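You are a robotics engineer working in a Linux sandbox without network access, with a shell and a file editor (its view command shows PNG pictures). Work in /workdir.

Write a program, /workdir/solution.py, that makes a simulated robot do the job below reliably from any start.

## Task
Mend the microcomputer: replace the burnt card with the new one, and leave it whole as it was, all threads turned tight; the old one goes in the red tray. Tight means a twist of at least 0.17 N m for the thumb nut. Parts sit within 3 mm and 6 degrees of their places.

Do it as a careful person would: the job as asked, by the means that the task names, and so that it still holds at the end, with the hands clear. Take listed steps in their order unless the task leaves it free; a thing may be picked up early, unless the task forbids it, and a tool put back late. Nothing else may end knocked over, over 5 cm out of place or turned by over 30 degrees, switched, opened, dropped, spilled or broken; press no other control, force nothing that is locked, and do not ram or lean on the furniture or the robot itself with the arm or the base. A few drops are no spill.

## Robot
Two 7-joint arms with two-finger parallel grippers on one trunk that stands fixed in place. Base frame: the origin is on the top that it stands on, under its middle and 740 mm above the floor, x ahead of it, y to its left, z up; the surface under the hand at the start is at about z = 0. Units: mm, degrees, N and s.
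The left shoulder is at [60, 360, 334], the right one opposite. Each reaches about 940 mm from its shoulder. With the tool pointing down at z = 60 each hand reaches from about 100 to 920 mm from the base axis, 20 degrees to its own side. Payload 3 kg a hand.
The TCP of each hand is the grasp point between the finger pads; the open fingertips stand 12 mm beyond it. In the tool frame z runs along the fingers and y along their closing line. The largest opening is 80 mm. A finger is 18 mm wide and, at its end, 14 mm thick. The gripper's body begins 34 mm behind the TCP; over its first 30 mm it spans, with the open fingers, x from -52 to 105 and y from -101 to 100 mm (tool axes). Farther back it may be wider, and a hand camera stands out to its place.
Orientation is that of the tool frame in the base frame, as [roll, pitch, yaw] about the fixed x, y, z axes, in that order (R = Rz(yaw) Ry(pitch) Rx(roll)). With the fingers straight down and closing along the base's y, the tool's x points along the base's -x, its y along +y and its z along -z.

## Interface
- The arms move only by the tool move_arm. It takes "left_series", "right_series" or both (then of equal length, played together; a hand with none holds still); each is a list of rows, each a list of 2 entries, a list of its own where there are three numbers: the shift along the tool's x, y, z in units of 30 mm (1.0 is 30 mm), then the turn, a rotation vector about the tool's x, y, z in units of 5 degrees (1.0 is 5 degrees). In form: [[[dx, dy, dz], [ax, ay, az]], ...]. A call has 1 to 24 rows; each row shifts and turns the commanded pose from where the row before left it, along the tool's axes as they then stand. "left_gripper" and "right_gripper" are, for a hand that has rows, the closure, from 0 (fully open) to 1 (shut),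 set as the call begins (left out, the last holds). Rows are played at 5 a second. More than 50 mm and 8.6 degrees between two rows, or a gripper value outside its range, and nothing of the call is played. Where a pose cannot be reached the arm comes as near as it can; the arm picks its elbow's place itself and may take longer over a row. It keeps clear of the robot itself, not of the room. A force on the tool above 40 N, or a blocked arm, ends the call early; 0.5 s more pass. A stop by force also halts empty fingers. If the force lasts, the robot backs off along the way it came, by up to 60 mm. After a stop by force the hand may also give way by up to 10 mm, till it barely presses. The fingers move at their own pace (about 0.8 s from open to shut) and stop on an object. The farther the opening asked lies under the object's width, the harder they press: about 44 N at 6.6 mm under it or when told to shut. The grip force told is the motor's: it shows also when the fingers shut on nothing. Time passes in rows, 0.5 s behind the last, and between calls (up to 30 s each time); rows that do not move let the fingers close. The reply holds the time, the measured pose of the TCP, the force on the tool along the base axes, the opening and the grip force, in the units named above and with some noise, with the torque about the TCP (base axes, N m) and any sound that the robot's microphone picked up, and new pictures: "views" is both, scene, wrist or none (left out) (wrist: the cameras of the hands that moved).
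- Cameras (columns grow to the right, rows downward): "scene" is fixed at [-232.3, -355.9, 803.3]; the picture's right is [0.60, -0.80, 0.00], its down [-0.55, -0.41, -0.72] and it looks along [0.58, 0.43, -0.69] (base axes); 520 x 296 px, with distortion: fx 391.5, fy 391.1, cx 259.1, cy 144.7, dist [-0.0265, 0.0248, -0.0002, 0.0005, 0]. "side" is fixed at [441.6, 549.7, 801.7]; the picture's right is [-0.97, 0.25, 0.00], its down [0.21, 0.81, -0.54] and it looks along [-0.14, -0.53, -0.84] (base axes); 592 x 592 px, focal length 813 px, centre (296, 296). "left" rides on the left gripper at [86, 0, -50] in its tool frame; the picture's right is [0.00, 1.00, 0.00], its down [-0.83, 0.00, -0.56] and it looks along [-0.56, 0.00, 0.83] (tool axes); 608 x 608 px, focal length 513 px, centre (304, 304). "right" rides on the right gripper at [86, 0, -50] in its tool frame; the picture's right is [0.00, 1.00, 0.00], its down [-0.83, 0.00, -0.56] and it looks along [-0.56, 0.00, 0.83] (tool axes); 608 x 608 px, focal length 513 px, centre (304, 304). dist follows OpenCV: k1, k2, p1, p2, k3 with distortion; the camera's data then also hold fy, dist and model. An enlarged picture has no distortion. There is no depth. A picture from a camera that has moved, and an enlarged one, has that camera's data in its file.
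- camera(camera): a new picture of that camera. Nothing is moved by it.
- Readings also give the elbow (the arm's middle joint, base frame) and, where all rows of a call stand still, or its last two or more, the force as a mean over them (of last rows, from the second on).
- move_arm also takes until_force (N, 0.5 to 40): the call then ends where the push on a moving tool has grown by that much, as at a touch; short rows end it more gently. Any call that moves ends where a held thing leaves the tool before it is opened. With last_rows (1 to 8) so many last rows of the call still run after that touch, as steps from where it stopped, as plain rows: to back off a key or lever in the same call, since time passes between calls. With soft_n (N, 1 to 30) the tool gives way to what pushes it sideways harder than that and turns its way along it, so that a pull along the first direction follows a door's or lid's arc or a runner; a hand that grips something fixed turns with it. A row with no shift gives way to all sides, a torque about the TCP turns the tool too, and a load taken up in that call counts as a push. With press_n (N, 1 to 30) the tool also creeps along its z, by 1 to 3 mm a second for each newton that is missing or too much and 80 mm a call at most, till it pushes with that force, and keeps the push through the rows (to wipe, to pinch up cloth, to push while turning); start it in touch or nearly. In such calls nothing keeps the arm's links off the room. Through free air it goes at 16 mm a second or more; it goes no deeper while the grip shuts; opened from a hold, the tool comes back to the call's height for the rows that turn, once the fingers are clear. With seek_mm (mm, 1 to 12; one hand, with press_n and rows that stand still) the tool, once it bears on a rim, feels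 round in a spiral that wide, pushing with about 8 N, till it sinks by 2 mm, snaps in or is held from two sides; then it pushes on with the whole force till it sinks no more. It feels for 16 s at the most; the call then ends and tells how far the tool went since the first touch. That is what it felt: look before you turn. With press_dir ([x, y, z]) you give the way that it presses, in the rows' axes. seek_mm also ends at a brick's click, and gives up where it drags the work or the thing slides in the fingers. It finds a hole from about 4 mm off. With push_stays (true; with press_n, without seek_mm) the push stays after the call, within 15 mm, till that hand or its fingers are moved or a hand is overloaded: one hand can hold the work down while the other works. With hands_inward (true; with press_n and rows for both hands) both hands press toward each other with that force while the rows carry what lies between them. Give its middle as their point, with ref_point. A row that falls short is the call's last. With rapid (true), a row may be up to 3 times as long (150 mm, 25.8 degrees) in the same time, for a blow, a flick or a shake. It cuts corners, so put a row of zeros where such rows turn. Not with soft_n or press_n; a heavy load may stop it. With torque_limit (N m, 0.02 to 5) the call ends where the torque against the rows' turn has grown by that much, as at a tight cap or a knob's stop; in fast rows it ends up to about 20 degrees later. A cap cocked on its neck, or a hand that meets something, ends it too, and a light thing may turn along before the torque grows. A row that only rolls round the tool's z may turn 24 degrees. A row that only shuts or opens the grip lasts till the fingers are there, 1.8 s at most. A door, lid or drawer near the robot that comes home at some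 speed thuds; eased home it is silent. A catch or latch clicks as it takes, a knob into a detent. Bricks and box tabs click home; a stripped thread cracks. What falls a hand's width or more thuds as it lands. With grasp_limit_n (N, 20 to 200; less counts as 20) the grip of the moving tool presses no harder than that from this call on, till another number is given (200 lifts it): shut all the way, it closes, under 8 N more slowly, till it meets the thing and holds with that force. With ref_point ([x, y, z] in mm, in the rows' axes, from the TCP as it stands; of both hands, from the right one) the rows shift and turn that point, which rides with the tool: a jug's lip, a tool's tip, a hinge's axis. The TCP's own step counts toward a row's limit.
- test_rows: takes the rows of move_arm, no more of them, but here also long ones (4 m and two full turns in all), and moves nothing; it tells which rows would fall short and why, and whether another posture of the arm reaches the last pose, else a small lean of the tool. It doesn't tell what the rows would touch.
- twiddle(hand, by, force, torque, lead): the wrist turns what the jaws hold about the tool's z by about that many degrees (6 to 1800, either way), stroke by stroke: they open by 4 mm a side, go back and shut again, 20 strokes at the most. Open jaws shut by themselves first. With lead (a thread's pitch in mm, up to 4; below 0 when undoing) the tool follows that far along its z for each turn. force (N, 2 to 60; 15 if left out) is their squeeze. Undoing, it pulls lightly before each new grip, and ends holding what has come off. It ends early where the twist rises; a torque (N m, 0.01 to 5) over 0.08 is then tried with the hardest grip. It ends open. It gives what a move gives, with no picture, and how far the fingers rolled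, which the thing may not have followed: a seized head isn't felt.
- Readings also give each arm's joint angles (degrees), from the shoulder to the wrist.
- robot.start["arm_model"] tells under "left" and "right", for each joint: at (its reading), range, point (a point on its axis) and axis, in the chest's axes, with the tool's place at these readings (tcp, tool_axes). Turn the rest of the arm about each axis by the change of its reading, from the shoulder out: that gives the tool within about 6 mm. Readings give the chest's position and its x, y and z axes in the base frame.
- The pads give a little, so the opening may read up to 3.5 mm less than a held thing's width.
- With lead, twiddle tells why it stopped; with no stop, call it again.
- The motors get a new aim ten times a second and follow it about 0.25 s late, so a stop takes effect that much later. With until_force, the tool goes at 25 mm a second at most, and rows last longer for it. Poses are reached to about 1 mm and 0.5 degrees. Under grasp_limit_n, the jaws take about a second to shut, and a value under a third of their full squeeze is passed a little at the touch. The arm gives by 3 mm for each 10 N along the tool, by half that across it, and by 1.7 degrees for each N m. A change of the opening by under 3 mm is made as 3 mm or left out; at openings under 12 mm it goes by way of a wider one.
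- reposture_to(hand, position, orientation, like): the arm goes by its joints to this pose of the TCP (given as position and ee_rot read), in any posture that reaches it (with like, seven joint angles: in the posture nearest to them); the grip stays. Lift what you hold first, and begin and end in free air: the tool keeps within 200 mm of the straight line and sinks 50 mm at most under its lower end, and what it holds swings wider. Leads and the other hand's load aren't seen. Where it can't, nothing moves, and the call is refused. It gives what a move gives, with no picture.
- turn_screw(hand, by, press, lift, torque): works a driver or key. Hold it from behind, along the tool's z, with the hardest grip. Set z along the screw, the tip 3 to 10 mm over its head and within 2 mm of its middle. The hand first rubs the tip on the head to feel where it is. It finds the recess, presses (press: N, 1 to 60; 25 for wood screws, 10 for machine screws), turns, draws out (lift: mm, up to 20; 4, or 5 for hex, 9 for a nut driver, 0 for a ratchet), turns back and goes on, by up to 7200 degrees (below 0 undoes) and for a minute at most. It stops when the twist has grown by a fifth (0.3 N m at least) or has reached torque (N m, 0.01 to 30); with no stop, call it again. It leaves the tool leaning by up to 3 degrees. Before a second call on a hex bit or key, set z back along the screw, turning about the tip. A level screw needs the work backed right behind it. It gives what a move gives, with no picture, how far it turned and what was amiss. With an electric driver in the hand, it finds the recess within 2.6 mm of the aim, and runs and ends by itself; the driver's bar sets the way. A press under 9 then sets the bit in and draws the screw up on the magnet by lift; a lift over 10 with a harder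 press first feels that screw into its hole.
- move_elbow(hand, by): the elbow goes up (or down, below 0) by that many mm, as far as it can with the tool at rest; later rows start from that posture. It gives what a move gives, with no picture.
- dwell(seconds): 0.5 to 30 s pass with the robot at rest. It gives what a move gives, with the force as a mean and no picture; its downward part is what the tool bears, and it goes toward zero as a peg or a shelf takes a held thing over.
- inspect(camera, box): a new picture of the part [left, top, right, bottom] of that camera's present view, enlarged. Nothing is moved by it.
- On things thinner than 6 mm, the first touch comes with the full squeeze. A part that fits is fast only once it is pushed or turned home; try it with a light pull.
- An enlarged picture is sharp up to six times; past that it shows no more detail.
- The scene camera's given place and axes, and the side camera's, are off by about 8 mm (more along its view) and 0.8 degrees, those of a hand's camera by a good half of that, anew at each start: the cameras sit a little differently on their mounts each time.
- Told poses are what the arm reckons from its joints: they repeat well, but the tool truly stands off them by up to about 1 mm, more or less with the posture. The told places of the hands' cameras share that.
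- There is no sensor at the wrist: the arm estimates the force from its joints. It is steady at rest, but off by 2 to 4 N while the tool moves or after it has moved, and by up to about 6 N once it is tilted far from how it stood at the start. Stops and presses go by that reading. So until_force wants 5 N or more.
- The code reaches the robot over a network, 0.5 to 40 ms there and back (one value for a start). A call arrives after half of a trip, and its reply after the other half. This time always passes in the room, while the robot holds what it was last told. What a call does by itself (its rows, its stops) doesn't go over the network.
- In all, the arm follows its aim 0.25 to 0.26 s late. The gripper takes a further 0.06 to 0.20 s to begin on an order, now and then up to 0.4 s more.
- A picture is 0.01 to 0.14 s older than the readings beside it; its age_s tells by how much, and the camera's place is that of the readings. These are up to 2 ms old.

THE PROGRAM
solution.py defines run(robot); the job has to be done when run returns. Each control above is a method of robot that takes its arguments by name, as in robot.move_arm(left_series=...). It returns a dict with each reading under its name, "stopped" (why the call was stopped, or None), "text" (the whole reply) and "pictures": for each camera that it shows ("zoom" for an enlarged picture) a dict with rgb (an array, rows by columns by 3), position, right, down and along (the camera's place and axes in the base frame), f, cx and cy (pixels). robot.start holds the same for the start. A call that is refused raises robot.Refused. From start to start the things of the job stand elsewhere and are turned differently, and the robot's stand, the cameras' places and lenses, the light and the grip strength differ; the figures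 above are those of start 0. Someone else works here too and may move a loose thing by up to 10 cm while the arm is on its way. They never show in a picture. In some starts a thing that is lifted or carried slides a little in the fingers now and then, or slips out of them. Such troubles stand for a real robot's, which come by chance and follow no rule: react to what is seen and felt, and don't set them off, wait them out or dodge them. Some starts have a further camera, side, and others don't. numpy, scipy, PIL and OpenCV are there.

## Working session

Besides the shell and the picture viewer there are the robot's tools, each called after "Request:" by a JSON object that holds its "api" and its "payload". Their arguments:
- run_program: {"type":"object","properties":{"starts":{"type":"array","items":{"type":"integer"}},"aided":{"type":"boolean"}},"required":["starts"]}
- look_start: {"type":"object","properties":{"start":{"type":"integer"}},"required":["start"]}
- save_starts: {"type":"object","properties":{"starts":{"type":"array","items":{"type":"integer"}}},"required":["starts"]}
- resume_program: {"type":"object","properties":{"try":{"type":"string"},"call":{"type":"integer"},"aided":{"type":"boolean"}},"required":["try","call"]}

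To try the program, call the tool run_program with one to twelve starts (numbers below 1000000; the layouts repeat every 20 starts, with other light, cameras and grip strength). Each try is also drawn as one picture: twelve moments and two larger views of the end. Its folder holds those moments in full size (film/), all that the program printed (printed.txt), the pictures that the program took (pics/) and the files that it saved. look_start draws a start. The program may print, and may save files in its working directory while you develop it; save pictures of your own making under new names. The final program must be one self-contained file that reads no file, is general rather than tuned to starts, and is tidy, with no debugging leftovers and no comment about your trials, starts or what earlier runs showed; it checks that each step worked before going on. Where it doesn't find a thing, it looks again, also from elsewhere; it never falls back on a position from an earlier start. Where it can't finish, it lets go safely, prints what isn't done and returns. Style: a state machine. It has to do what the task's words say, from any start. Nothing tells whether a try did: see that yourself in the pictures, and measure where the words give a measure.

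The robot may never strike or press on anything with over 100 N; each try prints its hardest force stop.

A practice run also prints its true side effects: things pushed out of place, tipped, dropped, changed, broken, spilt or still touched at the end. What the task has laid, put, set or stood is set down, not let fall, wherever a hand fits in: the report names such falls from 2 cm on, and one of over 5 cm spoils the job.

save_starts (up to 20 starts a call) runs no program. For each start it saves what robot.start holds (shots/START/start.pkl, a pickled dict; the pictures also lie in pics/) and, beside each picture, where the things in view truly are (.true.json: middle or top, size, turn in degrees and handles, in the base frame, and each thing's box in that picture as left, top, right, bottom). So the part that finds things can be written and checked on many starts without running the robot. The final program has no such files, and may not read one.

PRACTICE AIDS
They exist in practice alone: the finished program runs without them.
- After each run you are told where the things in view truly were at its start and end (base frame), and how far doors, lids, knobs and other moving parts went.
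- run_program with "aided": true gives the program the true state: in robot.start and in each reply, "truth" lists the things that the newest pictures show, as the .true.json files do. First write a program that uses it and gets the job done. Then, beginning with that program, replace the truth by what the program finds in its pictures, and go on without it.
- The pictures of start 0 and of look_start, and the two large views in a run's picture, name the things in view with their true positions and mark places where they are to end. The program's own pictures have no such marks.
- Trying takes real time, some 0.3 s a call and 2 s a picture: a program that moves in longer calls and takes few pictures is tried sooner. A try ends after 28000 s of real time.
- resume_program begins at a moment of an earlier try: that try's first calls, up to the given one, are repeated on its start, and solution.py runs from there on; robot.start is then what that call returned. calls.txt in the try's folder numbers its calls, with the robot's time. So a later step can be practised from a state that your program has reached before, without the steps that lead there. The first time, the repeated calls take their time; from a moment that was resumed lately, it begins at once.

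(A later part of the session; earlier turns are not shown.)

```bash
cd /workdir/dev; cat job.py
```

```text
STAND = block((-42, 42), (-24, 24), (-32, -32))
NUT_SEAT = 17.0
PITCH = 1.0


class Job:
    """The state machine and what it knows of the bench."""

    def __init__(self, robot):
        self.robot = robot
        self.left, self.right = Arm(robot, 'left'), Arm(robot, 'right')
        self.arm, self.room, self.slot = self.left, None, None
        self.cage, self.lid, self.tray = Cage('cage'), Lid('lid'), Tray('red tray')
        self.old, self.new = BurntCard('burnt card'), Card('new card')
        self.nuts = right, left = Nut('right thumb nut', -1), Nut('left thumb nut', 1)
        self.states = {
            'survey': (self.survey,),
            'undo the right nut': (self.undo, right),
            'put the right nut aside': (self.park, right),
            'undo the left nut': (self.undo, left),
            'put the left nut aside': (self.park, left),
            'put the lid aside': (self.park, self.lid),
            'pull the burnt card': (self.pull,),
            'lay the burnt card in the tray': (self.scrap,),
            'put the new card in its slot': (self.insert,),
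            'press the new card home': (self.seat,),
            'put the lid on': (self.close,),
            'start the right nut': (self.start_nut, right),
            'tighten the right nut': (self.tighten, right),
            'start the left nut': (self.start_nut, left),
            'tighten the left nut': (self.tighten, left),
            'take the hands away': (self.withdraw,),
        }

    def run(self, state='survey'):
        """Each state checks its own result. It returns a state to go back to, or None to go on; trouble repeats it."""
        names, entries = list(self.states), Counter()
        while state:
            entries[state] += 1
            if entries[state] > 6:
                return self.give_up(names[names.index(state):])
            action, *things = self.states[state]
            mark(self, state)  #dev
            try:
                state = action(*things) or (names + [None])[names.index(state) + 1]
            except (Trouble, self.robot.Refused) as trouble:
                print(f'{state}: {trouble}')
                note('TROUBLE', state, trouble)  #dev
                self.back_off()
        print('The microcomputer is mended.')

    def back_off(self):
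        arm = self.arm
        with suppress(Trouble, self.robot.Refused):
            if not arm.load:
                arm.open(min(80, max(arm.width + 10, 36)))
            if arm.z < 220:
                arm.feel(raised(arm.T, 45), 15, 5)

    def give_up(self, undone):
        with suppress(Trouble, self.robot.Refused):
            if self.arm.load:
                self.park(self.arm.load)
        with suppress(Trouble, self.robot.Refused):
            self.withdraw()
        print('Not done:', '; '.join(undone))

    # Moving about

    def over_cage(self, arm, z, y=0.0):
        """A tool pose above the cage, with the camera on the arm's own side."""
        return self.cage.T @ hand_pose(0, y, z - LID_TOP, 90 * arm.sense)

    def travel(self, goal, **options):
        """Brings the working hand to a pose: up, across at a height that clears everything, and down."""
        arm = self.arm
        cloud = np.vstack([hand_cloud(arm.width)] + ([carry(arm.hold, arm.load.cloud)] if arm.load else []))
        step = 25 if arm.load else 35
        height = self.room.crossing_height(arm.path(goal, 15), cloud) if self.room else 0
        arm.rise(height, step)
        arm.go(raised(goal, max(0, height - goal[2, 3])), step, **options)
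        if arm.z > goal[2, 3] + 2:
            arm.descend(goal) if arm.load else arm.go(goal, step)

    def use(self, arm):
        """Makes this the working arm. The two see the bench a little differently, so it looks at the cage anew."""
        if arm is not self.arm:
            self.withdraw()
            self.arm = arm
            arm.swing(arm.round_shoulder(0, 380))
            arm.swing(self.over_cage(arm, 360))
            if arm.mount is None:
                self.calibrate()
            else:
                self.see_cage(self.over_cage(arm, 210))
        return arm

    def withdraw(self):
        self.travel(self.over_cage(self.arm, 360))
        self.arm.stand_by()

    # Looking

    def found(self, thing, T):
        thing.T = T
        thing.near, thing.yaw = thing.middle, yaw_of(T)
        self.room.place(thing.name, carry(T, thing.cloud))
        if thing is self.new and tilt_of(T) < 10 and abs(T[2, 3] - 76) < 8:
            self.room.place('stand', carry(T, STAND))
        if thing is self.cage and self.cage.closed:
            self.found(self.lid, T)
        compare(thing)  #dev

    def calibrate(self):
        """Finds where the working hand's camera truly sits, from three views of the lid."""
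        arm, views = self.arm, []
        self.travel(self.over_cage(arm, 220))
        middle = arm.heading(arm.T)
        for yaw in (middle - 90 * arm.sense, middle + 90 * arm.sense, middle):
            arm.roll_to(yaw)
            views.append(arm.look())
        result = calibrate(views, self.cage.T)
        if result is None:
            self.locate(self.cage)
            raise Trouble('the lid was not where it had been')
        arm.mount, self.cage.T = result
        note('    mount', show(arm.mount))  #dev

    def confirm(self, thing):
        """Checks that a thing is still where it was, and measures it anew. Else it counts as lost."""
        views = [self.arm.look()]
        T, share = thing.refit(views, thing.T)
        if thing.merit(views, T, share) < 0.5:
            thing.lose(thing.near)
            raise Trouble(f'the {thing.name} is not where it was')
        self.found(thing, T)

    def see_cage(self, viewpoint=None):
        """Measures the cage, which stands loose. If it has gone, it is sought and the step begins again."""
        if viewpoint is not None:
            self.travel(viewpoint)
        view = self.arm.look()
        T, merit = self.cage.refit([view], self.cage.T)
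        if merit < 0.5:
            self.locate(self.cage)
            raise Trouble('the cage has been moved')
        self.found(self.cage, T)
        return view

    def regard(self):
        """Measures how the load lies in the fingers."""
        arm, thing = self.arm, self.arm.load
        views, fits = [arm.look(past_load=False)], []
        for shift, lean in ((0, 0), (3, 0), (-3, 0), (0, 7), (0, -7), (6, 0), (-6, 0), (0, 15), (0, -15)):
            fits.append(thing.refit(views, arm.T @ nudge((shift, 0, 0, 0, lean, 0)) @ arm.hold))
            if fits[-1][1] > 0.72:
                break
        T, merit = max(fits, key=lambda found: found[1])
        if merit > 0.45:
            arm.hold = inv(arm.T) @ T
        note('    hold', show(arm.hold)); compare(thing, T)  #dev

    def views_of(self, place, height, count):
        """Pictures of a place from up to `count` sides, by the arm that can take them."""
        for arm in self.arms():
            chosen = []
            for yaw in sorted(range(0, 360, 30), key=lambda yaw: abs(wrap(yaw - arm.heading(self.arm.T)))):
                back = (0.45 * (height + 50) - 86) * turn('z', yaw)[:, 0]
                T = hand_pose(*(place - back + height * UP), yaw)
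                cloud = np.vstack([hand_cloud(arm.width)] + ([carry(arm.hold, arm.load.cloud)] if arm.load else []))
                T[2, 3] = max(T[2, 3], self.room.crossing_height([T], cloud))
                sight = np.linspace(place, carry(T, (86, 0, -50)), 12)[2:]
                if (len(chosen) < count and all(abs(wrap(yaw - other)) >= 60 for other, _ in chosen)
                        and (height > 200 or self.room.gap(sight, 0) > 0) and arm.reaches(T)):
                    chosen.append((yaw, T))
            if len(chosen) == count:
                self.use(arm)
                return [self.travel(T) or arm.look() for _, T in chosen]
        return []

    def arms(self):
        """The arms that are free to act, the working one first."""
        other = self.right if self.arm is self.left else self.left
        return [self.arm] if self.arm.load or other.mount is None else [self.arm, other]

    def examine(self, thing, place):
        """Looks closely at a place from two sides. True if the thing is there."""
        views = self.views_of(place, 150, 2)
        guesses = thing.guesses(views, range(0, 116, 4), place)[:4] if views else []
        note('    examine', thing.name, place, [(round(s, 2), show(T)) for s, T in guesses])  #dev
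        fits = [(*thing.refit(views, T, (18, 10, 6, 3, 2)), score) for score, T in guesses if score > 0.35]
        merit, T = max(((thing.merit(views, T, share) + score / 2, T) for T, share, score in fits),
                       key=lambda found: found[0], default=(0, None))
        if merit > 0.85:
            self.found(thing, T)
        return merit > 0.85

    def locate(self, thing):
        """Finds a thing: at its last place, else from higher up, over wider and wider rings about it."""
        self.room.remove(thing.name)
        near, tried = thing.near * (1, 1, 0), []
        if self.examine(thing, thing.near):
            return
        rings = [near + point for radius, count in ((0, 1), (170, 6), (340, 10))
                 for point in arc((0, 0, 0), radius, count=count).points]
        for place in rings:
            for view in self.views_of(place, 290, 1):
                for score, T in thing.guesses([view], (0, LID_TOP - 2))[:5]:
                    spot = carry(T, thing.paint[0][1].mean(0)) if thing.paint else T[:3, 3]
                    if score > 0.5 and all(np.linalg.norm((spot - other)[:2]) > 30 for other in tried):
                        tried.append(spot)
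                        if self.examine(thing, spot):
                            return
        raise Trouble(f'the {thing.name} cannot be found')

    # Taking and putting

    def plan_grip(self, thing, arms, goal=None):
        """The best arm and tool pose for taking a thing, such that it can also be brought to its goal."""
        cloud = hand_cloud(thing.opening)
        options = [(cost + self.room.crowding(carry(T, cloud)) + 20 * rank
                    + abs(arm.heading(T) - np.mean(arm.roll_range(T[:3, 3]))) / 50, arm, T)
                   for rank, arm in enumerate(arms) for cost, T in thing.grips()]
        for cost, arm, T in sorted(options, key=lambda option: option[0]):
            if arm.reaches(T, raised(T, 45)) and (goal is None or arm.reaches(goal @ inv(thing.T) @ T)):
                note('    grip', arm.hand, round(cost, 1), show(T))  #dev
                return arm, T
        raise Trouble(f'there is no way to take the {thing.name}')

    def take(self, thing, arms, goal=None):
        """Picks a thing up, unless it is already in hand."""
        if self.arm.load is thing:
            return self.arm
        if thing.T is None:
            self.locate(thing)
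        self.room.remove(thing.name)
        arm, grip = self.plan_grip(thing, arms, goal)
        self.found(thing, thing.T)
        self.use(arm)
        self.travel(raised(grip, 45), opening=thing.opening)
        before = thing.T
        self.confirm(thing)
        change = thing.T @ inv(before)
        self.grasp(thing, pose(carry(change, grip[:3, 3]), turn('z', yaw_of(change)) @ grip[:3, :3]))
        arm.go(raised(arm.T, 12), 3)
        return arm

    def grasp(self, thing, grip):
        arm = self.arm
        arm.go(raised(grip, arm.z - grip[2, 3] - 8), 10)
        arm.descend(raised(grip, 6))
        if arm.feel(grip, 6, 1.5):
            arm.go(raised(arm.T, 2))
        if arm.z > grip[2, 3] + 3 or not arm.shut(thing):
            thing.lose(thing.near)
            raise Trouble(f'the fingers missed the {thing.name}')
        arm.load, arm.hold = thing, inv(arm.T) @ thing.T
        self.room.remove(thing.name)

    def lower(self, goal):
        """Lowers the load till it touches. Returns how far the tool stopped above the goal."""
        self.arm.descend(raised(goal, 6))
        self.arm.feel(raised(goal, -6), 5, 1.2)
        return self.arm.z - goal[2, 3]

    def release(self):
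        """Lets the load go where it is and lifts the hand off it."""
        arm, thing = self.arm, self.arm.load
        self.found(thing, arm.T @ arm.hold)
        arm.open(thing.opening)
        arm.go(raised(arm.T, 45), 15)

    # The states

    def survey(self):
        arm, views = self.left, []
        for either in (self.left, self.right):
            either.rise(400)
        self.right.stand_by()
        for x, y in ((410, 450), (320, 140), (300, -110)):
            arm.swing(hand_pose(x, y, 430, 0, 34))
            views.append(arm.look())
        guesses = [guess for view in views[1:] for guess in self.cage.guesses([view], None)]
        if not guesses:
            raise Trouble('the microcomputer cannot be found')
        self.cage.T = max(guesses, key=lambda guess: guess[0])[1]
        arm.swing(self.over_cage(arm, 360))
        self.calibrate()
        for view in views:
            view.T = view.told @ arm.mount
        self.room = Room(views, [self.left.shoulder, self.right.shoulder])
        self.found(self.cage, self.cage.T)
        for nut in self.nuts:
            self.found(nut, self.stud(nut, NUT_SEAT))
        for thing, floor in ((self.tray, 0), (self.new, 6)):
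            guesses = [guess for view in views for guess in thing.guesses([view] + [v for v in views if v is not view], [floor])]
            score, T = max(guesses, key=lambda guess: guess[0], default=(0, None))
            note('    survey', thing.name, round(score, 2), show(T))  #dev
            if score > 0.5:
                self.found(thing, T)
            thing.lose(thing.near if score > 0.5 else self.cage.near)

    def stud(self, nut, height):
        """The pose of a nut on its stud, with its top this high over the lid."""
        return self.cage.T @ pose((0, nut.side * STUD_Y, height))

    def reach_stud(self, nut, z):
        """Goes over a nut's stud with the arm from the other side, whose wrist has room to roll there."""
        arm = self.use(self.left if nut.side < 0 else self.right)
        self.see_cage(self.over_cage(arm, z, nut.side * STUD_Y))
        return arm

    def grip_on_stud(self, nut, yaw):
        """Takes a fresh grip on a nut that sits on its stud, at this yaw of the wrist."""
        arm = self.arm
        arm.roll_to(yaw)
        grip = hand_pose(*self.stud(nut, 0)[:2, 3], nut.T[2, 3] - 2, yaw)
        if arm.z > grip[2, 3] + 10:
            arm.go(raised(grip, 20), 10)
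            arm.descend(grip)
        else:
            arm.go(grip)
        if not arm.shut(nut):
            raise Trouble(f'the fingers missed the {nut.name}')

    def undo(self, nut):
        if nut.T is None or self.arm.load:
            return None
        arm = self.reach_stud(nut, 160)
        arm.open(nut.opening)
        self.found(nut, self.stud(nut, nut.T[2, 3] - LID_TOP))
        low, high = arm.roll_range(nut.middle)
        for stroke in range(14):
            self.grip_on_stud(nut, low)
            if arm.roll_to(high):
                raise Trouble(f'the {nut.name} does not turn')
            nut.T = raised(nut.T, PITCH * (high - low) / 360)
            hold = inv(arm.T) @ nut.T
            if stroke > 3 and not arm.feel(raised(arm.T, 6), 5, 1):
                arm.load, arm.hold = nut, hold
                self.room.remove(nut.name)
                arm.go(raised(arm.T, 12), 4)
                return None
            arm.open(nut.opening - 3)
        raise Trouble(f'the {nut.name} does not come off')

    def park(self, thing):
        """Puts a thing down on a free part of the bench; one that has fallen there may stay."""
        if self.arm.load is not thing:
            if thing.T is None:
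                self.locate(thing)
            if thing.middle[2] < 30:
                return None
        arm = self.take(thing, [self.left, self.right] if thing is self.lid else self.arms())
        if thing is self.lid:
            self.cage.closed = False
        height = -thing.cloud[:, 2].min()
        offset = arm.hold[:3, 3]
        tools = [hand_pose(0, 0, height + offset[2], yaw) for yaw in range(0, 360, 15)]
        spot = self.room.free_spot(arm, tools, arm.T[:2, 3])
        note('    spot', show(spot))  #dev
        if spot is None:
            raise Trouble(f'there is no room for the {thing.name}')
        self.room.place('spot', carry(spot @ arm.hold, thing.cloud) * (1, 1, 0))
        self.travel(raised(spot, 30))
        self.regard()
        T = arm.T @ arm.hold
        if abs(self.lower(upright(*T[:2, 3], height, yaw_of(T)) @ inv(arm.hold))) > 4.5:
            raise Trouble(f'the {thing.name} did not come down on the bench')
        self.room.remove('spot')
        self.release()
        self.confirm(thing)

    def pull(self):
        if self.slot is not None and (self.old.T is None or self.arm.load):
            return None
        arm = self.use(self.left)
        self.cage.closed = False
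        view = self.see_cage(self.over_cage(arm, 165))
        yellow = painted([view], np.array([self.cage.slot(y) for y in Cage.SLOTS]), Card.paint[:1])
        note('    slots', yellow)  #dev
        if yellow.max() < 0.15:
            raise Trouble('none of the cards is like the new one')
        self.slot = Cage.SLOTS[yellow.argmax()]
        self.found(self.old, self.cage.slot(self.slot))
        grip = self.old.T @ hand_pose(0, 0, 2.4, 90 * arm.sense)
        arm.go(raised(grip, 40), opening=self.old.opening)
        self.grasp(self.old, grip)
        self.cage.filled = [y for y in Cage.SLOTS if y != self.slot]
        arm.go(raised(arm.T, 12), 2)
        arm.go(raised(arm.T, 75), 10)

    def plan_lay(self):
        """A tool pose that holds the card as flat as the room allows, its low edge on the tray's floor."""
        arm, cloud, options = self.arm, hand_cloud(self.old.opening), []
        for tilt in range(-25, 56, 5):
            for yaw in range(0, 360, 10):
                T = hand_pose(0, 0, 0, yaw, tilt)
                card = T @ arm.hold
                points = carry(card, self.old.cloud)
                ahead = np.append(-card[:2, 2], 0) / (np.linalg.norm(card[:2, 2]) + 1e-6)
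                middle = carry(card, (0, 0, -70)) - 35 * ahead
                T[:3, 3] = *(self.tray.T[:2, 3] - middle[:2]), 4 - points[:, 2].min()
                skew = abs(wrap(yaw - yaw_of(self.tray.T), 90))
                steep = np.degrees(np.arcsin(abs(card[2, 2])))
                options.append((max(steep, 38) + 0.2 * skew + 0.02 * abs(tilt) + self.room.crowding(carry(T, cloud)), T))
        for cost, T in sorted(options, key=lambda option: option[0]):
            if arm.reaches(T, raised(T, 70)):
                note('    lay', round(cost, 1), show(T))  #dev
                return T
        raise Trouble('the tray is out of reach')

    def scrap(self):
        card, tray = self.old, self.tray
        if self.arm.load is not card:
            for thing in (tray, card):
                if thing.T is None:
                    self.locate(thing)
            if np.abs(carry(inv(tray.T) @ card.T, (0, 0, -35)) - 8 * UP).max() < 24:
                return None
        arm = self.take(card, self.arms())
        if tray.T is None:
            self.locate(tray)
        self.regard()
        goal = self.plan_lay()
        self.travel(raised(goal, 50))
        self.regard()
        before = tray.T
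        self.confirm(tray)
        goal = pose(tray.T[:3, 3] - before[:3, 3]) @ goal
        goal[2, 3] += 4 - carry(goal @ arm.hold, card.cloud)[:, 2].min()
        if abs(self.lower(goal)) > 4.5:
            raise Trouble('the burnt card did not come down on the floor of the tray')
        self.release()
        card.lose(tray.near)
        return 'lay the burnt card in the tray'

    def insert(self):
        card = self.new
        if not self.arm.load:
            self.use(self.right)
        arm = self.take(card, self.arms(), self.cage.slot(self.slot))
        self.travel(raised(self.cage.slot(self.slot), 85) @ inv(arm.hold))
        self.see_cage()
        for attempt in range(3):
            arm.go(raised(self.cage.slot(self.slot), 50) @ inv(arm.hold), 10)
            self.regard()
            self.see_cage()
            goal = self.cage.slot(self.slot) @ inv(arm.hold)
            arm.go(raised(goal, 41), 5)
            arm.feel(raised(goal, -3), 8, 2)
            if arm.z < goal[2, 3] + 5:
                return None
        raise Trouble('the new card does not go into its slot')

    def seat(self):
        arm, card = self.arm, self.new
        arm.play([STILL] * 10, press_n=28)
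        arm.feel(raised(arm.T, 9), 30, 2)
        self.release()
        view = self.see_cage()
        T, merit = fit([view], Model(card.solids[:1]), self.cage.slot(self.slot), (2, 0.3, 3, 0, 2, 0), (12, 6, 3, 2))
        note('    seated', show(inv(self.cage.slot(self.slot)) @ T), merit); compare(card, T)  #dev
        self.cage.filled = Cage.SLOTS

    def close(self):
        lid = self.lid
        arm = self.take(lid, [self.left, self.right], self.cage.T)
        self.travel(raised(self.cage.T, 28) @ inv(arm.hold))
        self.regard()
        goal = self.cage.T @ inv(arm.hold)
        arm.go(raised(goal, 18), 5)
        arm.feel(raised(goal, -6), 7, 1.5)
        if arm.z > goal[2, 3] + 2:
            raise Trouble('the lid does not go over the studs')
        self.release()
        self.confirm(lid)
        if np.abs((inv(self.cage.T) @ lid.T)[:3, 3]).max() > 2.5 or tilt_of(lid.T) > 1.5:
            raise Trouble('the lid does not lie flat')
        self.cage.closed = True

    def start_nut(self, nut):
        self.take(nut, [self.left if nut.side < 0 else self.right])
        arm = self.reach_stud(nut, 152)
        self.regard()
        foot = carry(arm.hold, (0, 0, -17))
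        goal = pose(self.stud(nut, 0)[:3, 3], self.over_cage(arm, 0)[:3, :3]) @ pose(-foot)
        arm.go(raised(goal, 15), 5)
        arm.feel(raised(goal, 2), 5, 1)
        low, high = arm.roll_range(goal[:3, 3])
        for yaw in (high, low):
            turn_by = arm.heading(arm.T) - yaw
            count = int(np.ceil(abs(turn_by) / 8.4))
            arm.play([[[0, 0, 0], [0, 0, turn_by / count / 5]]] * count, press_n=5, ref_point=foot.tolist())
        top = (arm.T @ arm.hold)[2, 3]
        if not arm.feel(raised(arm.T, 6), 5, 1):
            raise Trouble(f'the {nut.name} has not caught the thread')
        arm.open(nut.opening - 3)
        self.found(nut, self.stud(nut, top - LID_TOP))

    def nut_height(self, nut):
        """Measures how far a nut on its stud stands above its seat."""
        T, share = fit([self.arm.look()], nut.model_at(nut.T), nut.T, (0.7, 0.7, 2, 0, 0, 0), (12, 6, 3, 2))
        note('    height', show(T), round(share, 2)); compare(nut, T)  #dev
        if share > 0.5:
            nut.T = self.stud(nut, T[2, 3] - LID_TOP)
        return nut.T[2, 3] - LID_TOP - NUT_SEAT

    def tighten(self, nut):
        arm = self.arm
        low, high = arm.roll_range(nut.middle)
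        for stroke in range(12):
            self.grip_on_stud(nut, high)
            stopped = arm.roll_to(low, torque_limit=0.3)
            nut.T = raised(nut.T, -PITCH * (high - arm.heading(arm.T)) / 360)
            arm.open(nut.opening - 3)
            if self.nut_height(nut) < 1.0 and stopped:
                break
        self.grip_on_stud(nut, (low + high) / 2)
        for attempt in range(3):
            stopped = arm.read(self.robot.twiddle(hand=arm.hand, by=360, force=15, torque=0.3, lead=PITCH))
            if stopped:
                break
        self.nut_height(nut)
        arm.go(raised(arm.T, 30), 10)
        self.see_cage()


def run(robot):
    robot = Counted(robot)  #dev
    return develop(robot, Job)  #dev
    Job(robot).run()
```

```bash
cd /workdir/dev; cat vis.py lidvis.py
```

```text
from collections import Counter
from contextlib import suppress
from functools import cached_property

import cv2
import numpy as np
from scipy.optimize import least_squares
from scipy.spatial import ConvexHull
from scipy.spatial.transform import Rotation as Rot

UP = np.array([0.0, 0.0, 1.0])


def pose(p=(0, 0, 0), R=None):
    T = np.eye(4)
    T[:3, 3] = p
    if R is not None:
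        T[:3, :3] = R
    return T


def turn(axis, degrees):
    return Rot.from_euler(axis, degrees, degrees=True).as_matrix()


def upright(x, y, z, yaw=0.0):
    return pose((x, y, z), turn('z', yaw))


def nudge(v):
    """Pose from three shifts (mm) and a rotation vector (degrees); several poses from rows of them."""
    v = np.asarray(v, float)
    T = np.tile(np.eye(4), v.shape[:-1] + (1, 1))
    T[..., :3, 3], T[..., :3, :3] = v[..., :3], Rot.from_rotvec(np.radians(v[..., 3:])).as_matrix()
    return T


def inv(T):
    return pose(-T[:3, :3].T @ T[:3, 3], T[:3, :3].T)


def carry(T, points):
    return np.asarray(points, float) @ T[:3, :3].T + T[:3, 3]


def yaw_of(T):
    return np.degrees(np.arctan2(T[1, 0], T[0, 0]))


def tilt_of(T):
    return np.degrees(np.arccos(np.clip(T[2, 2], -1, 1)))


def angle_between(A, B):
    return np.degrees(np.arccos(np.clip((np.trace(A[:3, :3].T @ B[:3, :3]) - 1) / 2, -1, 1)))


def wrap(angle, period=360.0):
    return (angle + period / 2) % period - period / 2


def raised(T, by):
    return pose((0, 0, by)) @ T


def carry_each(poses, points):
    """The points as each of several poses puts them: (poses, points, 3)."""
    poses = np.asarray(poses)
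    return points @ poses[:, :3, :3].transpose(0, 2, 1) + poses[:, None, :3, 3]


def block(xs, ys, zs, step=10.0):
    """Points that fill a box given by three (low, high) pairs."""
    axes = [np.linspace(low, high, int(np.ceil((high - low) / step)) + 1) for low, high in (xs, ys, zs)]
    return np.stack(np.meshgrid(*axes, indexing='ij'), -1).reshape(-1, 3)


def ramp(values, zero, one):
    return np.clip((values - zero) / (one - zero), 0, 1)


class View:
    """A hand camera's picture.

    `mount` corrects the camera's told pose; `screens` are the solids, with their poses,
    that the hand itself puts in front of the camera.
    """

    def __init__(self, picture, mount, screens):
        self.rgb, self.screens = np.asarray(picture['rgb'], np.float32), screens
        self.f = picture['f']
        self.centre = np.array([picture['cx'], picture['cy']]) - 0.5
        axes = np.column_stack([picture['right'], picture['down'], picture['along']])
        self.told = pose(picture['position'], Rot.from_matrix(axes).as_matrix())
        self.T = self.told if mount is None else self.told @ mount
        self.smooth = cv2.GaussianBlur(self.rgb, (0, 0), 0.6)

    @property
    def eye(self):
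        return self.T[:3, 3]

    def pixels(self, local):
        return self.f * local[..., :2] / np.maximum(local[..., 2:], 1e-3) + self.centre

    def project(self, points):
        return self.pixels(carry(inv(self.T), points))

    def shows(self, uv, margin=0):
        h, w = self.rgb.shape[:2]
        return np.all((uv >= margin) & (uv <= np.array([w, h]) - 1 - margin), axis=-1)

    def unhidden(self, points):
        return ~np.any([solid.hides(carry(inv(T), points), carry(inv(T), self.eye)) for solid, T in self.screens], 0)

    @cached_property
    def clear(self):
        """1 at the pixels that no screen covers, else 0."""
        mask = np.ones(self.rgb.shape[:2], np.float32)
        for solid, T in self.screens:
            cv2.fillConvexPoly(mask, cv2.convexHull(np.int32(self.project(carry(T, solid.corners)))), 0)
        return cv2.erode(mask, np.ones((5, 5), np.uint8))

    def sees(self, uv):
        return self.shows(uv, 2) & (self.sample(self.clear, uv) > 0.5)

    @cached_property
    def hues(self):
        """Red against blue and green against both, as logarithms: these hardly change in shadow."""
        r, g, b = np.moveaxis(np.log(cv2.GaussianBlur(self.rgb, (0, 0), 1.0) + 2), -1, 0)
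        return np.dstack([r - b, 2 * g - r - b])

    @cached_property
    def colours(self):
        """How well each pixel answers to some named colours, from 0 to 1."""
        warm, green = np.moveaxis(self.hues, -1, 0)
        grey = cv2.GaussianBlur(self.rgb.mean(2), (0, 0), 1.0) + 5
        around = cv2.morphologyEx(grey, cv2.MORPH_CLOSE, np.ones((self.span(45),) * 2, np.uint8))
        red, dark = ramp(green, -0.3, -0.55) * ramp(warm, 0.6, 0.9), ramp(grey / around, 0.8, 0.55)
        board = ramp(green, 0.25, 0.5) * ramp(warm, 0.45, 0.2)
        return {'yellow': ramp(green, 0.28, 0.5) * ramp(warm, 0.45, 0.7), 'red': red, 'not red': 1 - red,
                'green': board, 'not green': 1 - board, 'blue': ramp(warm, -0.45, -0.8),
                'board': np.maximum(board, 0.7 * ramp(grey, 50, 35)),
                'dark': dark * ramp(np.abs(green), 0.5, 0.25), 'not dark': 1 - dark}

    def span(self, size):
        """About how many pixels a length on the bench covers."""
        return int(np.clip(size * self.f / self.eye[2], 3, 300)) | 1

    def on_plane(self, uv, z):
        uv = np.asarray(uv, float)
        rays = np.concatenate([(uv - self.centre) / self.f, np.ones(uv.shape[:-1] + (1,))], -1)
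        rays = rays @ self.T[:3, :3].T
        return self.eye + rays * ((z - self.eye[2]) / rays[..., 2:])

    def sample(self, image, uv):
        uv = uv.astype(np.float32)
        return cv2.remap(image, uv[..., 0], uv[..., 1], cv2.INTER_LINEAR, borderMode=cv2.BORDER_REPLICATE)

    def plan(self, image, middle, z, half, cell):
        """The image laid on the level plane z (rows along x, columns along y)."""
        steps = np.arange(-half, half + cell / 2, cell)
        x, y = np.meshgrid(middle[0] + steps, middle[1] + steps, indexing='ij')
        points = np.stack([x, y, np.full_like(x, z)], -1)
        uv = self.project(points)
        return self.sample(image, uv), self.shows(uv), points


class Edges:
    """Points on a thing's edges, with their directions.

    `side` points across each edge, out of the face that it bounds; `sign` is +1 where
    that face is brighter than what lies beyond, -1 where darker and 0 where unknown.
    """

    def __init__(self, points, side, along, sign=0):
        self.points = np.asarray(points, float).reshape(-1, 3)
        self.side = np.broadcast_to(np.asarray(side, float), self.points.shape)
        self.along = np.broadcast_to(np.asarray(along, float), self.points.shape)
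        self.sign = np.broadcast_to(sign, len(self.points))

    def __add__(self, other):
        return Edges(*(np.concatenate([getattr(self, k), getattr(other, k)])
                       for k in ('points', 'side', 'along', 'sign')))

    def where(self, keep):
        return Edges(self.points[keep], self.side[keep], self.along[keep], self.sign[keep])

    def facing_away(self, eye):
        """Keeps the edges whose side wall is hidden from the eye."""
        return self.where(np.sum((eye - self.points) * self.side, 1) < 0)


def line(a, b, side, sign=0, step=2.0):
    a, b = np.array(a, float), np.array(b, float)
    length = np.linalg.norm(b - a)
    count = max(1, round(length / step))
    return Edges(a + np.outer((np.arange(count) + 0.5) / count, b - a), side, (b - a) / length, sign)


def arc(centre, radius, start=0, end=360, count=36, sign=0, hole=False):
    a = np.radians(start + (end - start) * (np.arange(count) + 0.5) / count)
    out = np.column_stack([np.cos(a), np.sin(a), 0 * a])
    return Edges(np.asarray(centre) + radius * out, -out if hole else out, np.cross(UP, out), sign)


def joined(parts):
    parts = list(parts)
    return sum(parts[1:], parts[0])


class Solid:
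    """A convex body."""

    def __init__(self, corners, sign=0):
        self.corners = np.asarray(corners, float)
        hull = ConvexHull(self.corners)
        self.planes = hull.equations
        lines, faces = [], []
        for (i, k), j in np.ndenumerate(hull.neighbors):
            m, n = self.planes[[i, j], :3]
            if i < j and m @ n < 0.9999:
                lines.append(line(*self.corners[np.delete(hull.simplices[i], k)], m + n, sign))
                faces += [(i, j)] * len(lines[-1].points)
        self.edges, self.faces = joined(lines), np.array(faces)

    def outline(self, eye):
        front = (self.planes @ np.r_[eye, 1] > 0)[self.faces]
        return self.edges.where(front[:, 0] != front[:, 1])

    def hides(self, points, eye):
        """True where the body lies between a point and the eye."""
        start = points @ self.planes[:, :3].T + self.planes[:, 3] + 0.1
        end = self.planes @ np.r_[eye, 1] + 0.1
        share = start / np.where(start == end, 1e-9, start - end)
        enter = np.where(start > 0, np.where(end > 0, np.inf, share), 0).max(-1)
        return enter < np.where((start <= 0) & (end > 0), share, 1).min(-1)


def box(xs, ys, zs, bevel=0.0):
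    """A box from three (low, high) pairs, with bevelled edges."""
    corners = np.array([(x, y, z) for x in xs for y in ys for z in zs], float)
    inward = np.sign(corners.mean(0) - corners) * bevel
    return Solid(np.vstack([corners + inward * (1 - axis) for axis in np.eye(3)]) if bevel else corners)


def round_body(rings, sign=0, middle=(0, 0), count=32):
    """A body of revolution from (radius, height) pairs."""
    return Solid(np.vstack([arc((*middle, z), radius, count=count).points for radius, z in rings]), sign)


class Model:
    """A thing as a camera sees it: the outlines of its solids and the marks on them."""

    def __init__(self, solids, marks=(), screens=()):
        self.solids, self.marks, self.screens = solids, list(marks), list(screens)

    def __call__(self, eye):
        edges = joined([solid.outline(eye) for solid in self.solids] + self.marks)
        hidden = np.any([solid.hides(edges.points, eye) for solid in self.solids + self.screens], 0)
        return edges.where(~hidden)


FINGER = Solid([(x * s, y, z) for s in (-1, 1) for x, y, z in
                ((10.5, -1.5, 13.2), (10.5, 15, 13.2), (10.5, -1.5, -10), (13, 14, -36), (13, 45, -36))])


def match_edges(view, edges, T, reach):
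    """Seeks each edge point across its line, up to `reach` pixels from where T puts it."""
    to_camera = inv(view.T) @ T
    uv = view.pixels(carry(to_camera, edges.points))
    along = view.pixels(carry(to_camera, edges.points + 0.1 * edges.along)) - uv
    along /= np.linalg.norm(along, axis=1, keepdims=True) + 1e-12
    normal = along[:, ::-1] * [1, -1]
    outward = view.pixels(carry(to_camera, edges.points + 0.1 * edges.side)) - uv
    normal *= np.where(np.sum(outward * normal, 1) < 0, -1, 1)[:, None]
    offsets = np.arange(-reach - 1.5, reach + 1.6, 0.5)
    across = uv[:, None] + offsets[None, :, None] * normal[:, None]
    profile = np.mean([view.sample(view.smooth, across + k * along[:, None]) for k in (-1.5, 0, 1.5)], 0)
    fall = (profile[:, :-4] - profile[:, 4:]) / (profile.mean(1, keepdims=True) + 20)
    offsets = offsets[2:-2]
    strength = np.where(edges.sign[:, None] == 0, np.sqrt(np.mean(fall ** 2, 2)),
                        edges.sign[:, None] * fall.mean(2))
    inner = strength[:, 1:-1]
    peak = (inner >= strength[:, :-2]) & (inner > strength[:, 2:]) & (inner > 0.035)
    merit = np.where(peak, np.sqrt(np.abs(inner)) * np.exp(-0.7 * (offsets[1:-1] / reach) ** 2), 0)
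    rows, best = np.arange(len(uv)), merit.argmax(1) + 1
    a, b, c = (strength[rows, best + k] for k in (-1, 0, 1))
    shift = offsets[best] + 0.25 * (a - c) / np.minimum(a - 2 * b + c, -1e-6)
    shown = view.shows(uv, 4) & view.unhidden(carry(T, edges.points))
    found = shown & (merit.max(1) > 0)
    return edges.points[found], (uv + shift[:, None] * normal)[found], normal[found], shown.sum()


def misfit(view, match, to_camera):
    points, uv, normal, _ = match
    return np.sum((view.pixels(carry(to_camera, points)) - uv) * normal, 1)


def fit(views, model, T, slack, reaches=(8, 5, 3, 2)):
    """Moves the pose T till model(eye) lies on the pictures' edges.

    `slack` holds the expected errors of T along and about its own axes (0: fixed).
    Returns the pose and the share of edge points that agree with it.
    """
    slack = np.array(slack, float)
    free = slack > 0

    def posed(x):
        v = np.zeros(6)
        v[free] = x * slack[free]
        return T @ nudge(v)

    x, share = np.zeros(free.sum()), 0.0
    for reach in reaches:
        now = posed(x)
        matches = [match_edges(v, model(carry(inv(now), v.eye)), now, reach) for v in views]
        if sum(len(m[0]) for m in matches) < 12:
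            return T, 0.0

        def errors(x):
            return np.concatenate([misfit(v, m, inv(v.T) @ posed(x)) for v, m in zip(views, matches)])

        scale = max(0.4, reach / 4)
        x = least_squares(lambda x: np.r_[softened(errors(x), scale), x], x, max_nfev=15).x
        share = np.sum(np.abs(errors(x)) < 1.0) / sum(m[3] for m in matches)
    return posed(x), share


def softened(errors, scale):
    """Residuals whose squares grow only logarithmically, so that stray edges count little."""
    return np.sign(errors) * np.sqrt(np.log1p((errors / scale) ** 2))


LID_TOP = 105.0
STUD_Y = 72.0
SLOTS = [(side * 27.0, 9.0 * k) for side in (-1, 1) for k in range(-6, 7)]
LID_EDGES = joined(
    [line((x - 9, y + s * 2.09, 0), (x + 9, y + s * 2.09, 0), (0, -s, 0), 0, 4.5) for x, y in SLOTS for s in (-1, 1)]
    + [arc((x + s * 8.75, y, 0), 2, 45 - 90 * s, 135 - 90 * s, 2, 0, True) for x, y in SLOTS for s in (-1, 1)]
    + [line((s * 45, -76, 0), (s * 45, 76, 0), (s, 0, 0), 0, 3) for s in (-1, 1)]
    + [line((-39, s * 82, 0), (39, s * 82, 0), (0, s, 0), 0, 2) for s in (-1, 1)])
LID_SCREENS = [box((-8, 8), (-21, 21), (0, 24))] + [box((-13, 13), (y - 13, y + 13), (0, 18)) for y in (-STUD_Y, STUD_Y)]


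def lid_model(eye):
    """The lid's edges; its frame lies in the middle of its top face, y through the holes."""
    edges = LID_EDGES.facing_away(eye)
    return edges.where(~np.any([screen.hides(edges.points, eye) for screen in LID_SCREENS], 0))


def slot_stencil(yaw, cell):
    steps = np.arange(-76, 76 + cell / 2, cell)
    grid = np.stack(np.meshgrid(steps, steps, indexing='ij'), -1) @ turn('z', yaw)[:2, :2]
    x, y = np.abs(grid[..., 0]), grid[..., 1]
    off = np.hypot(np.maximum(np.abs(x - 27) - 9, 0), y - 9 * np.clip(np.round(y / 9), -6, 6))
    inside = (x > 11) & (x < 43) & (np.abs(y) < 64)
    stencil = np.clip(off - 2, -0.7, 0.7)
    return ((stencil - stencil[inside].mean()) * inside).astype(np.float32), inside.astype(np.float32)


def spot_lid(view, middle, half, heights, yaws):
    """Finds the lid's vent slots by correlation. Returns a score and a rough pose."""
    cell, best = 1.0, (0.0, None)
    shades = np.uint8(90 * np.log(view.smooth / 20 + 1))
    stencils = [(yaw, *slot_stencil(yaw, cell)) for yaw in yaws]
    for z in heights:
        flat, shown, points = view.plan(shades, middle, z, half + 76, cell)
        flat = -np.minimum(np.abs(np.float32(flat) - cv2.medianBlur(flat, 27)).max(2) / 90, 0.5)
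        flat = (flat - cv2.blur(flat, (31, 31))) * shown
        for yaw, stencil, inside in stencils:
            energy = cv2.matchTemplate(flat * flat, inside, cv2.TM_CCORR) + 0.002 * inside.sum()
            score = cv2.matchTemplate(flat, stencil, cv2.TM_CCORR) / np.sqrt(energy) / np.linalg.norm(stencil)
            i, j = np.unravel_index(score.argmax(), score.shape)
            if score[i, j] > best[0]:
                best = (float(score[i, j]), pose(points[i + 76, j + 76], turn('z', yaw)))
    return best


def calibrate(views, lid):
    """Finds a hand camera's true mount from views of the closed lid, and the lid's pose."""
    matches = []
    for view in views:
        score, rough = spot_lid(view, lid[:2, 3], 28, LID_TOP + np.arange(-16, 17, 4.0),
                                yaw_of(lid) + np.arange(-3, 4, 1.5))
        if score < 0.35:
            return None
        T, share = fit([view], lid_model, rough, (3, 3, 3, 1, 1, 1), (6, 4, 3, 2, 2))
        if share < 0.5:
            return None
        matches.append(match_edges(view, lid_model(carry(inv(T), view.eye)), T, 2))

    def errors(x):
        mount, T = nudge(x[:6]), upright(x[6], x[7], LID_TOP, x[8])
        return np.concatenate([misfit(v, m, inv(v.told @ mount) @ T) for v, m in zip(views, matches)])

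    x = np.r_[np.zeros(6), lid[:2, 3], yaw_of(lid)]
    prior = np.array([5, 5, 8, 0.5, 0.5, 0.5])
    x = least_squares(lambda x: np.r_[errors(x) / 2, x[:6] / prior], x).x
    return nudge(x[:6]), upright(x[6], x[7], LID_TOP, x[8])
```

```bash
cd /workdir/dev; cat dbg.py lib.py build.py py lg.sh pm.py
```

```text
import pickle as _pickle, time as _time, zlib as _zlib, base64 as _b64, traceback as _tb
_LOG = open('log.txt', 'w', buffering=1)
_N = [0]
TRUE = {}
BLOB = None
np.set_printoptions(precision=2, suppress=True, linewidth=200)


def note(*a):
    print(*a, file=_LOG)


def show(T):
    if T is None: return 'None'
    return '[%.2f %.2f %.2f | %.2f %.2f %.2f]' % (*T[:3, 3], *Rot.from_matrix(T[:3, :3]).as_euler('xyz', degrees=True))


def absorb(r):
    if 'truth' in r:
        TRUE.clear()
    for t in r.get('truth', []):
        TRUE.setdefault(t['name'], []).append(t)


def compare(thing, T=None):
    T = thing.T if T is None else T
    name, mid = {'cage': ('card cage', (0, 0, -47)), 'lid': ('cage lid', (0, 0, 10.5)), 'red tray': ('red tray', (0, 0, 4)),
                 'burnt card': ('burnt card', (0, 0, -35)), 'new card': ('new card', (0, 0, -35))}.get(thing.name, ('thumb nut', (0, 0, -8.5)))
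    p = carry(T, mid)
    ts = sorted(TRUE.get(name, []), key=lambda t: np.linalg.norm(np.array(t.get('centre', t.get('top'))) - p))
    if ts:
        t = ts[0]
        note('    TRUE', thing.name, p.round(1), 'err', (p - t.get('centre', t.get('top'))).round(1), 'yaw %.1f/%s tilt %.1f/%s' % (yaw_of(T), t.get('yaw'), tilt_of(T), t.get('tilt')))
    else:
        note('    AT', thing.name, p.round(1), 'yaw %.1f tilt %.1f' % (yaw_of(T), tilt_of(T)))


def trace(arm):
    r, h = arm.reply, arm.hand
    extra = [l for l in r['text'].split('\n') if l.strip() and not l.startswith(('left_', 'right_', 'chest', 't:')) and 'allow a turn' not in l]
    import sys
    f = sys._getframe(2); names = []
    while f and f.f_code.co_name != 'run' and len(names) < 3:
        if f.f_code.co_name not in ('play', 'roll'): names.append(f.f_code.co_name)
        f = f.f_back
    note('  #%d t%.1f %s %s p[%.1f %.1f %.1f] y%.1f F%s T%s w%.1f q%s' % (_N[0], r['t'], h[0].upper(), '<'.join(names), *arm.T[:3, 3], arm.heading(arm.T),
         r[h + '_wrist_force'], r[h + '_ft_torque'][2], arm.width, [int(q) for q in r[h + '_joint angles']]), ' | '.join(extra)[:400])


class Counted:
    def __init__(s, robot):
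        s._r = robot; s.start = robot.start; s.Refused = robot.Refused
    def __getattr__(s, k):
        if k.startswith('_'): raise AttributeError(k)
        f = getattr(s._r, k)
        def g(**kw):
            _N[0] += 1
            r = f(**kw)
            absorb(r)
            if k in ('camera', 'inspect'): note('  #%d picture' % _N[0], kw)
            return r
        return g


def _plain(o, skip):
    return {k: v for k, v in o.__dict__.items() if k not in skip}


def _things(job):
    return {t.name: t for t in (job.cage, job.lid, job.tray, job.old, job.new, *job.nuts)}


def mark(job, state):
    note('STATE', state, 'call', _N[0])
    d = {'state': state, 'call': _N[0], 'arm': job.arm.hand,
         'job': _plain(job, ('robot', 'left', 'right', 'arm', 'room', 'cage', 'lid', 'tray', 'old', 'new', 'nuts', 'states')),
         'room': job.room and _plain(job.room, ('grown', 'xy')),
         'things': {n: _plain(t, ('model',)) for n, t in _things(job).items()},
         'arms': {a.hand: dict(_plain(a, ('robot', 'reply', 'load')), load=a.load and a.load.name) for a in (job.left, job.right)}}
    open('state_%04d.bin' % _N[0], 'wb').write(_zlib.compress(_pickle.dumps(d)))


def restore(job, d):
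    job.__dict__.update(d['job']); job.arm = getattr(job, d['arm'])
    if d['room']:
        job.room = Room.__new__(Room); job.room.__dict__.update(d['room']); job.room.grown = {}
        job.room.xy = Room.CORNER + Room.CELL * np.stack(np.indices(Room.SHAPE), -1)
    things = _things(job)
    for n, t in things.items(): t.__dict__.update(d['things'][n])
    for h, a in d['arms'].items():
        getattr(job, h).__dict__.update(a); getattr(job, h).load = things.get(a['load'])


def develop(robot, Job):
    try:
        if BLOB:
            d, robot.start = _pickle.loads(_b64.b64decode(BLOB))
            d = _pickle.loads(_zlib.decompress(d))
            job = Job(robot); restore(job, d); _N[0] = d['call']
            if 'hook' in globals(): hook(job)
            job.run(d['state'])
        else:
            job = Job(robot)
            if 'hook' in globals(): hook(job)
            job.run()
    except Exception as e:
        note(_tb.format_exc()); print('CRASH', repr(e))
    note('END')
import glob,pickle,time
from pio import load
from mont import mont
src=''.join(open('/workdir/dev/'+f).read() for f in open('/workdir/dev/parts').read().split())
def trace(*a):pass
def note(*a):print(*a)
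def compare(*a):pass
exec(compile(src,'parts','exec'))
np.set_printoptions(precision=2,suppress=True,linewidth=200)
def show(T):
    if T is None: return 'None'
    return '[%.2f %.2f %.2f | %.2f %.2f %.2f]' % (*T[:3, 3], *Rot.from_matrix(T[:3, :3]).as_euler('xyz', degrees=True))
class FakeRobot:
    start=pickle.load(open('/workdir/shots/0/start.pkl','rb'))
def pics(d,h): return [f for f in sorted(glob.glob(f'/workdir/runs/{d}/pics/*_{h}.png')) if '/000_' not in f]
import zlib
def state(d,tag='a'): return pickle.loads(zlib.decompress(open(f'/workdir/runs/{d}/state_{tag}.bin','rb').read()))
exec(open('/workdir/dev/tools.py').read().replace('from vis import *','').split('def cal005')[0])
CAM=pose((86,0,-50),Rot.from_matrix(np.array([[0,1,0],[-0.829,0,-0.559],[-0.559,0,0.829]]).T).as_matrix())
def tool_of(v): return v.told@inv(CAM)
def VF(f,m=None,w=80):
    v=View(load(f),m,[]); v.tool=tool_of(v)
    v.screens=[(FINGER, v.tool @ pose(R=turn('z', side)) @ pose((0, w / 2, 0))) for side in (0, 180)]
    return v
def V(d,n,h,m,w=80): return VF(f'/workdir/runs/{d}/pics/{n:03d}_{h}.png',m,w)
import re
def picfile(d,n):
    calls=[int(m.group(1)) for m in re.finditer(r'#(\d+) picture',open(f'/workdir/runs/{d}/log.txt').read())]
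    files=sorted((f for f in glob.glob(f'/workdir/runs/{d}/pics/*.png') if '/000_' not in f),key=lambda f:int(f.split('/')[-1].split('_')[0]))
    files=files[len(files)-len(calls):] if len(files)>len(calls) else files
    return files[calls.index(n)]
def st(d,n=None):
    fs=sorted(glob.glob(f'/workdir/runs/{d}/state_*.bin'))
    if n is not None: fs=[f for f in fs if int(f[-8:-4])<=n] or fs[:1]
    return pickle.loads(zlib.decompress(open(fs[-1],'rb').read()))
def VC(d,n,w=None):
    f=picfile(d,n); h='left' if 'left' in f else 'right'
    if w is None:
        w=80
        for m in re.finditer(r'#(\d+) t\S+ ([LR]) .*? w([\d.]+) q',open(f'/workdir/runs/{d}/log.txt').read()):
            if int(m.group(1))<n and m.group(2)==h[0].upper(): w=float(m.group(3))
    return VF(f,st(d)['arms'][h]['mount'],w)
def room_of(s):
    r=Room.__new__(Room); r.__dict__.update(s['room']); r.grown={}; r.xy=Room.CORNER+Room.CELL*np.stack(np.indices(Room.SHAPE),-1); return r
def room_pic(r,z=2,marks=()):
    H=np.max([r.fixed,*r.things.values()],0)
    im=cv2.applyColorMap(np.uint8(np.clip(H/300,0,1)**.5*255),cv2.COLORMAP_JET); im[H==0]=255
    im=cv2.resize(im[::-1,::-1],None,fx=z,fy=z,interpolation=cv2.INTER_NEAREST)
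    f=lambda x,y:(int((Room.SHAPE[1]-1-(y-Room.CORNER[1])/4+.5)*z),int((Room.SHAPE[0]-1-(x-Room.CORNER[0])/4+.5)*z))
    for y,c in((360,(0,160,0)),(-360,(160,0,160))):
        for rr in(300,745): cv2.circle(im,f(60,y),int(rr/4*z),c,1)
    for p in marks: cv2.circle(im,f(*p[:2]),3,(0,0,0),-1)
    return im
import sys,re,pickle,base64,py_compile
a=sys.argv[1:]
parts=open('/workdir/dev/parts').read().split()
src=''.join(open('/workdir/dev/'+f).read() for f in parts)
if a[:1]==['final']:
    src=''.join(l for l in src.splitlines(True) if not l.rstrip().endswith('#dev'))
else:
    src+=open('/workdir/dev/dbg.py').read()
    for x in a:
        if x.endswith('.py'): src+='\n\n'+open(x).read()
        if x.endswith('.bin'):
            st=pickle.load(open('/workdir/shots/0/start.pkl','rb')); st.pop('pictures',None)
            src+="\nBLOB = %r\n"%base64.b64encode(pickle.dumps((open(x,'rb').read(),st))).decode()
open('/workdir/solution.py','w').write(src)
compile(src,'solution.py','exec'); print(len(src.splitlines()),'lines')
#!/bin/bash
cd /workdir/dev; rm -f /tmp/m.png; { echo 'from lib import *'; cat; } > /workdir/dev/_t.py; python _t.py "$@"
#!/bin/bash
# lg.sh run from to [width]  : compact log between call numbers
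awk -v a=${2:-0} -v b=${3:-99999} '{ if (match($0,/^  #[0-9]+/)) n=substr($0,4,RLENGTH-3)+0; if (n>=a && n<=b) print }' /workdir/runs/$1/log.txt | grep -v ' picture ' | sed -e 's/ q\[[^]]*\]//' -e 's/stopped in row [0-9]* ([a-z]* hand): //' -e 's/the force on the tool changed by as much as was asked[^|]*/TOUCH/' -e 's/the torque grew by the amount asked[^|]*/TORQUE/' -e 's/stops so far: [0-9]*, the hardest at [0-9]* N//' -e 's/^ *//' -e 's/\.00\b//g' | cut -c1-${4:-150}
import sys,re,glob
from mont import mont
d=sys.argv[1]
calls=[int(m.group(1)) for m in re.finditer(r'#(\d+) picture',open(f'/workdir/runs/{d}/log.txt').read())]
files=sorted((f for f in glob.glob(f'/workdir/runs/{d}/pics/*.png') if '/000_' not in f),key=lambda f:int(f.split('/')[-1].split('_')[0]))
files=files[len(files)-len(calls):] if len(files)>len(calls) else files
ns=[int(x) for x in sys.argv[2:]]
mont([files[calls.index(n)] for n in ns],'/tmp/m.png',min(4,len(ns)) if len(ns)!=6 else 3,608 if len(ns)<=3 else 450,False)
```

View /workdir/start0/pics/000_side.png

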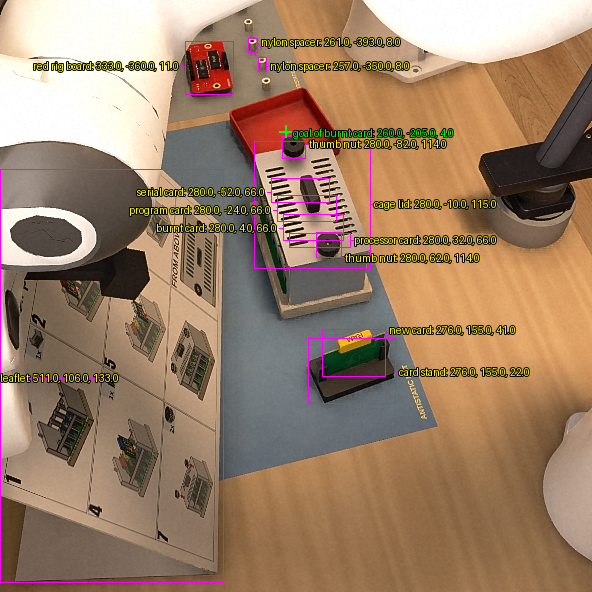

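```bash
cd /workdir; ls runs | tail -30; nproc; free -g | head -2; for r in 013 012; do for d in runs/${r}_*; do echo $d; grep -c TROUBLE $d/log.txt; grep STATE $d/log.txt | tail -1; done; done
```

```text
007_start14
007_start6
007_start8
008_start21
008_start22
008_start29
008_start30
008_start33
008_start35
008_start38
008_start39
009_start20
009_start21
009_start29
009_start35
009_start38
010_start20
011_start20
012_start20
012_start21
012_start22
012_start3
012_start4
013_start28
013_start3
013_start4
014_start40
014_start41
014_start46
014_start58
2
               total        used        free      shared  buff/cache   available
Mem:               3           0           3           0           0           3
runs/013_start28
0
runs/013_start3
0
runs/013_start4
0
runs/012_start20
0
runs/012_start21
0
runs/012_start22
0
runs/012_start3
0
runs/012_start4
0
```

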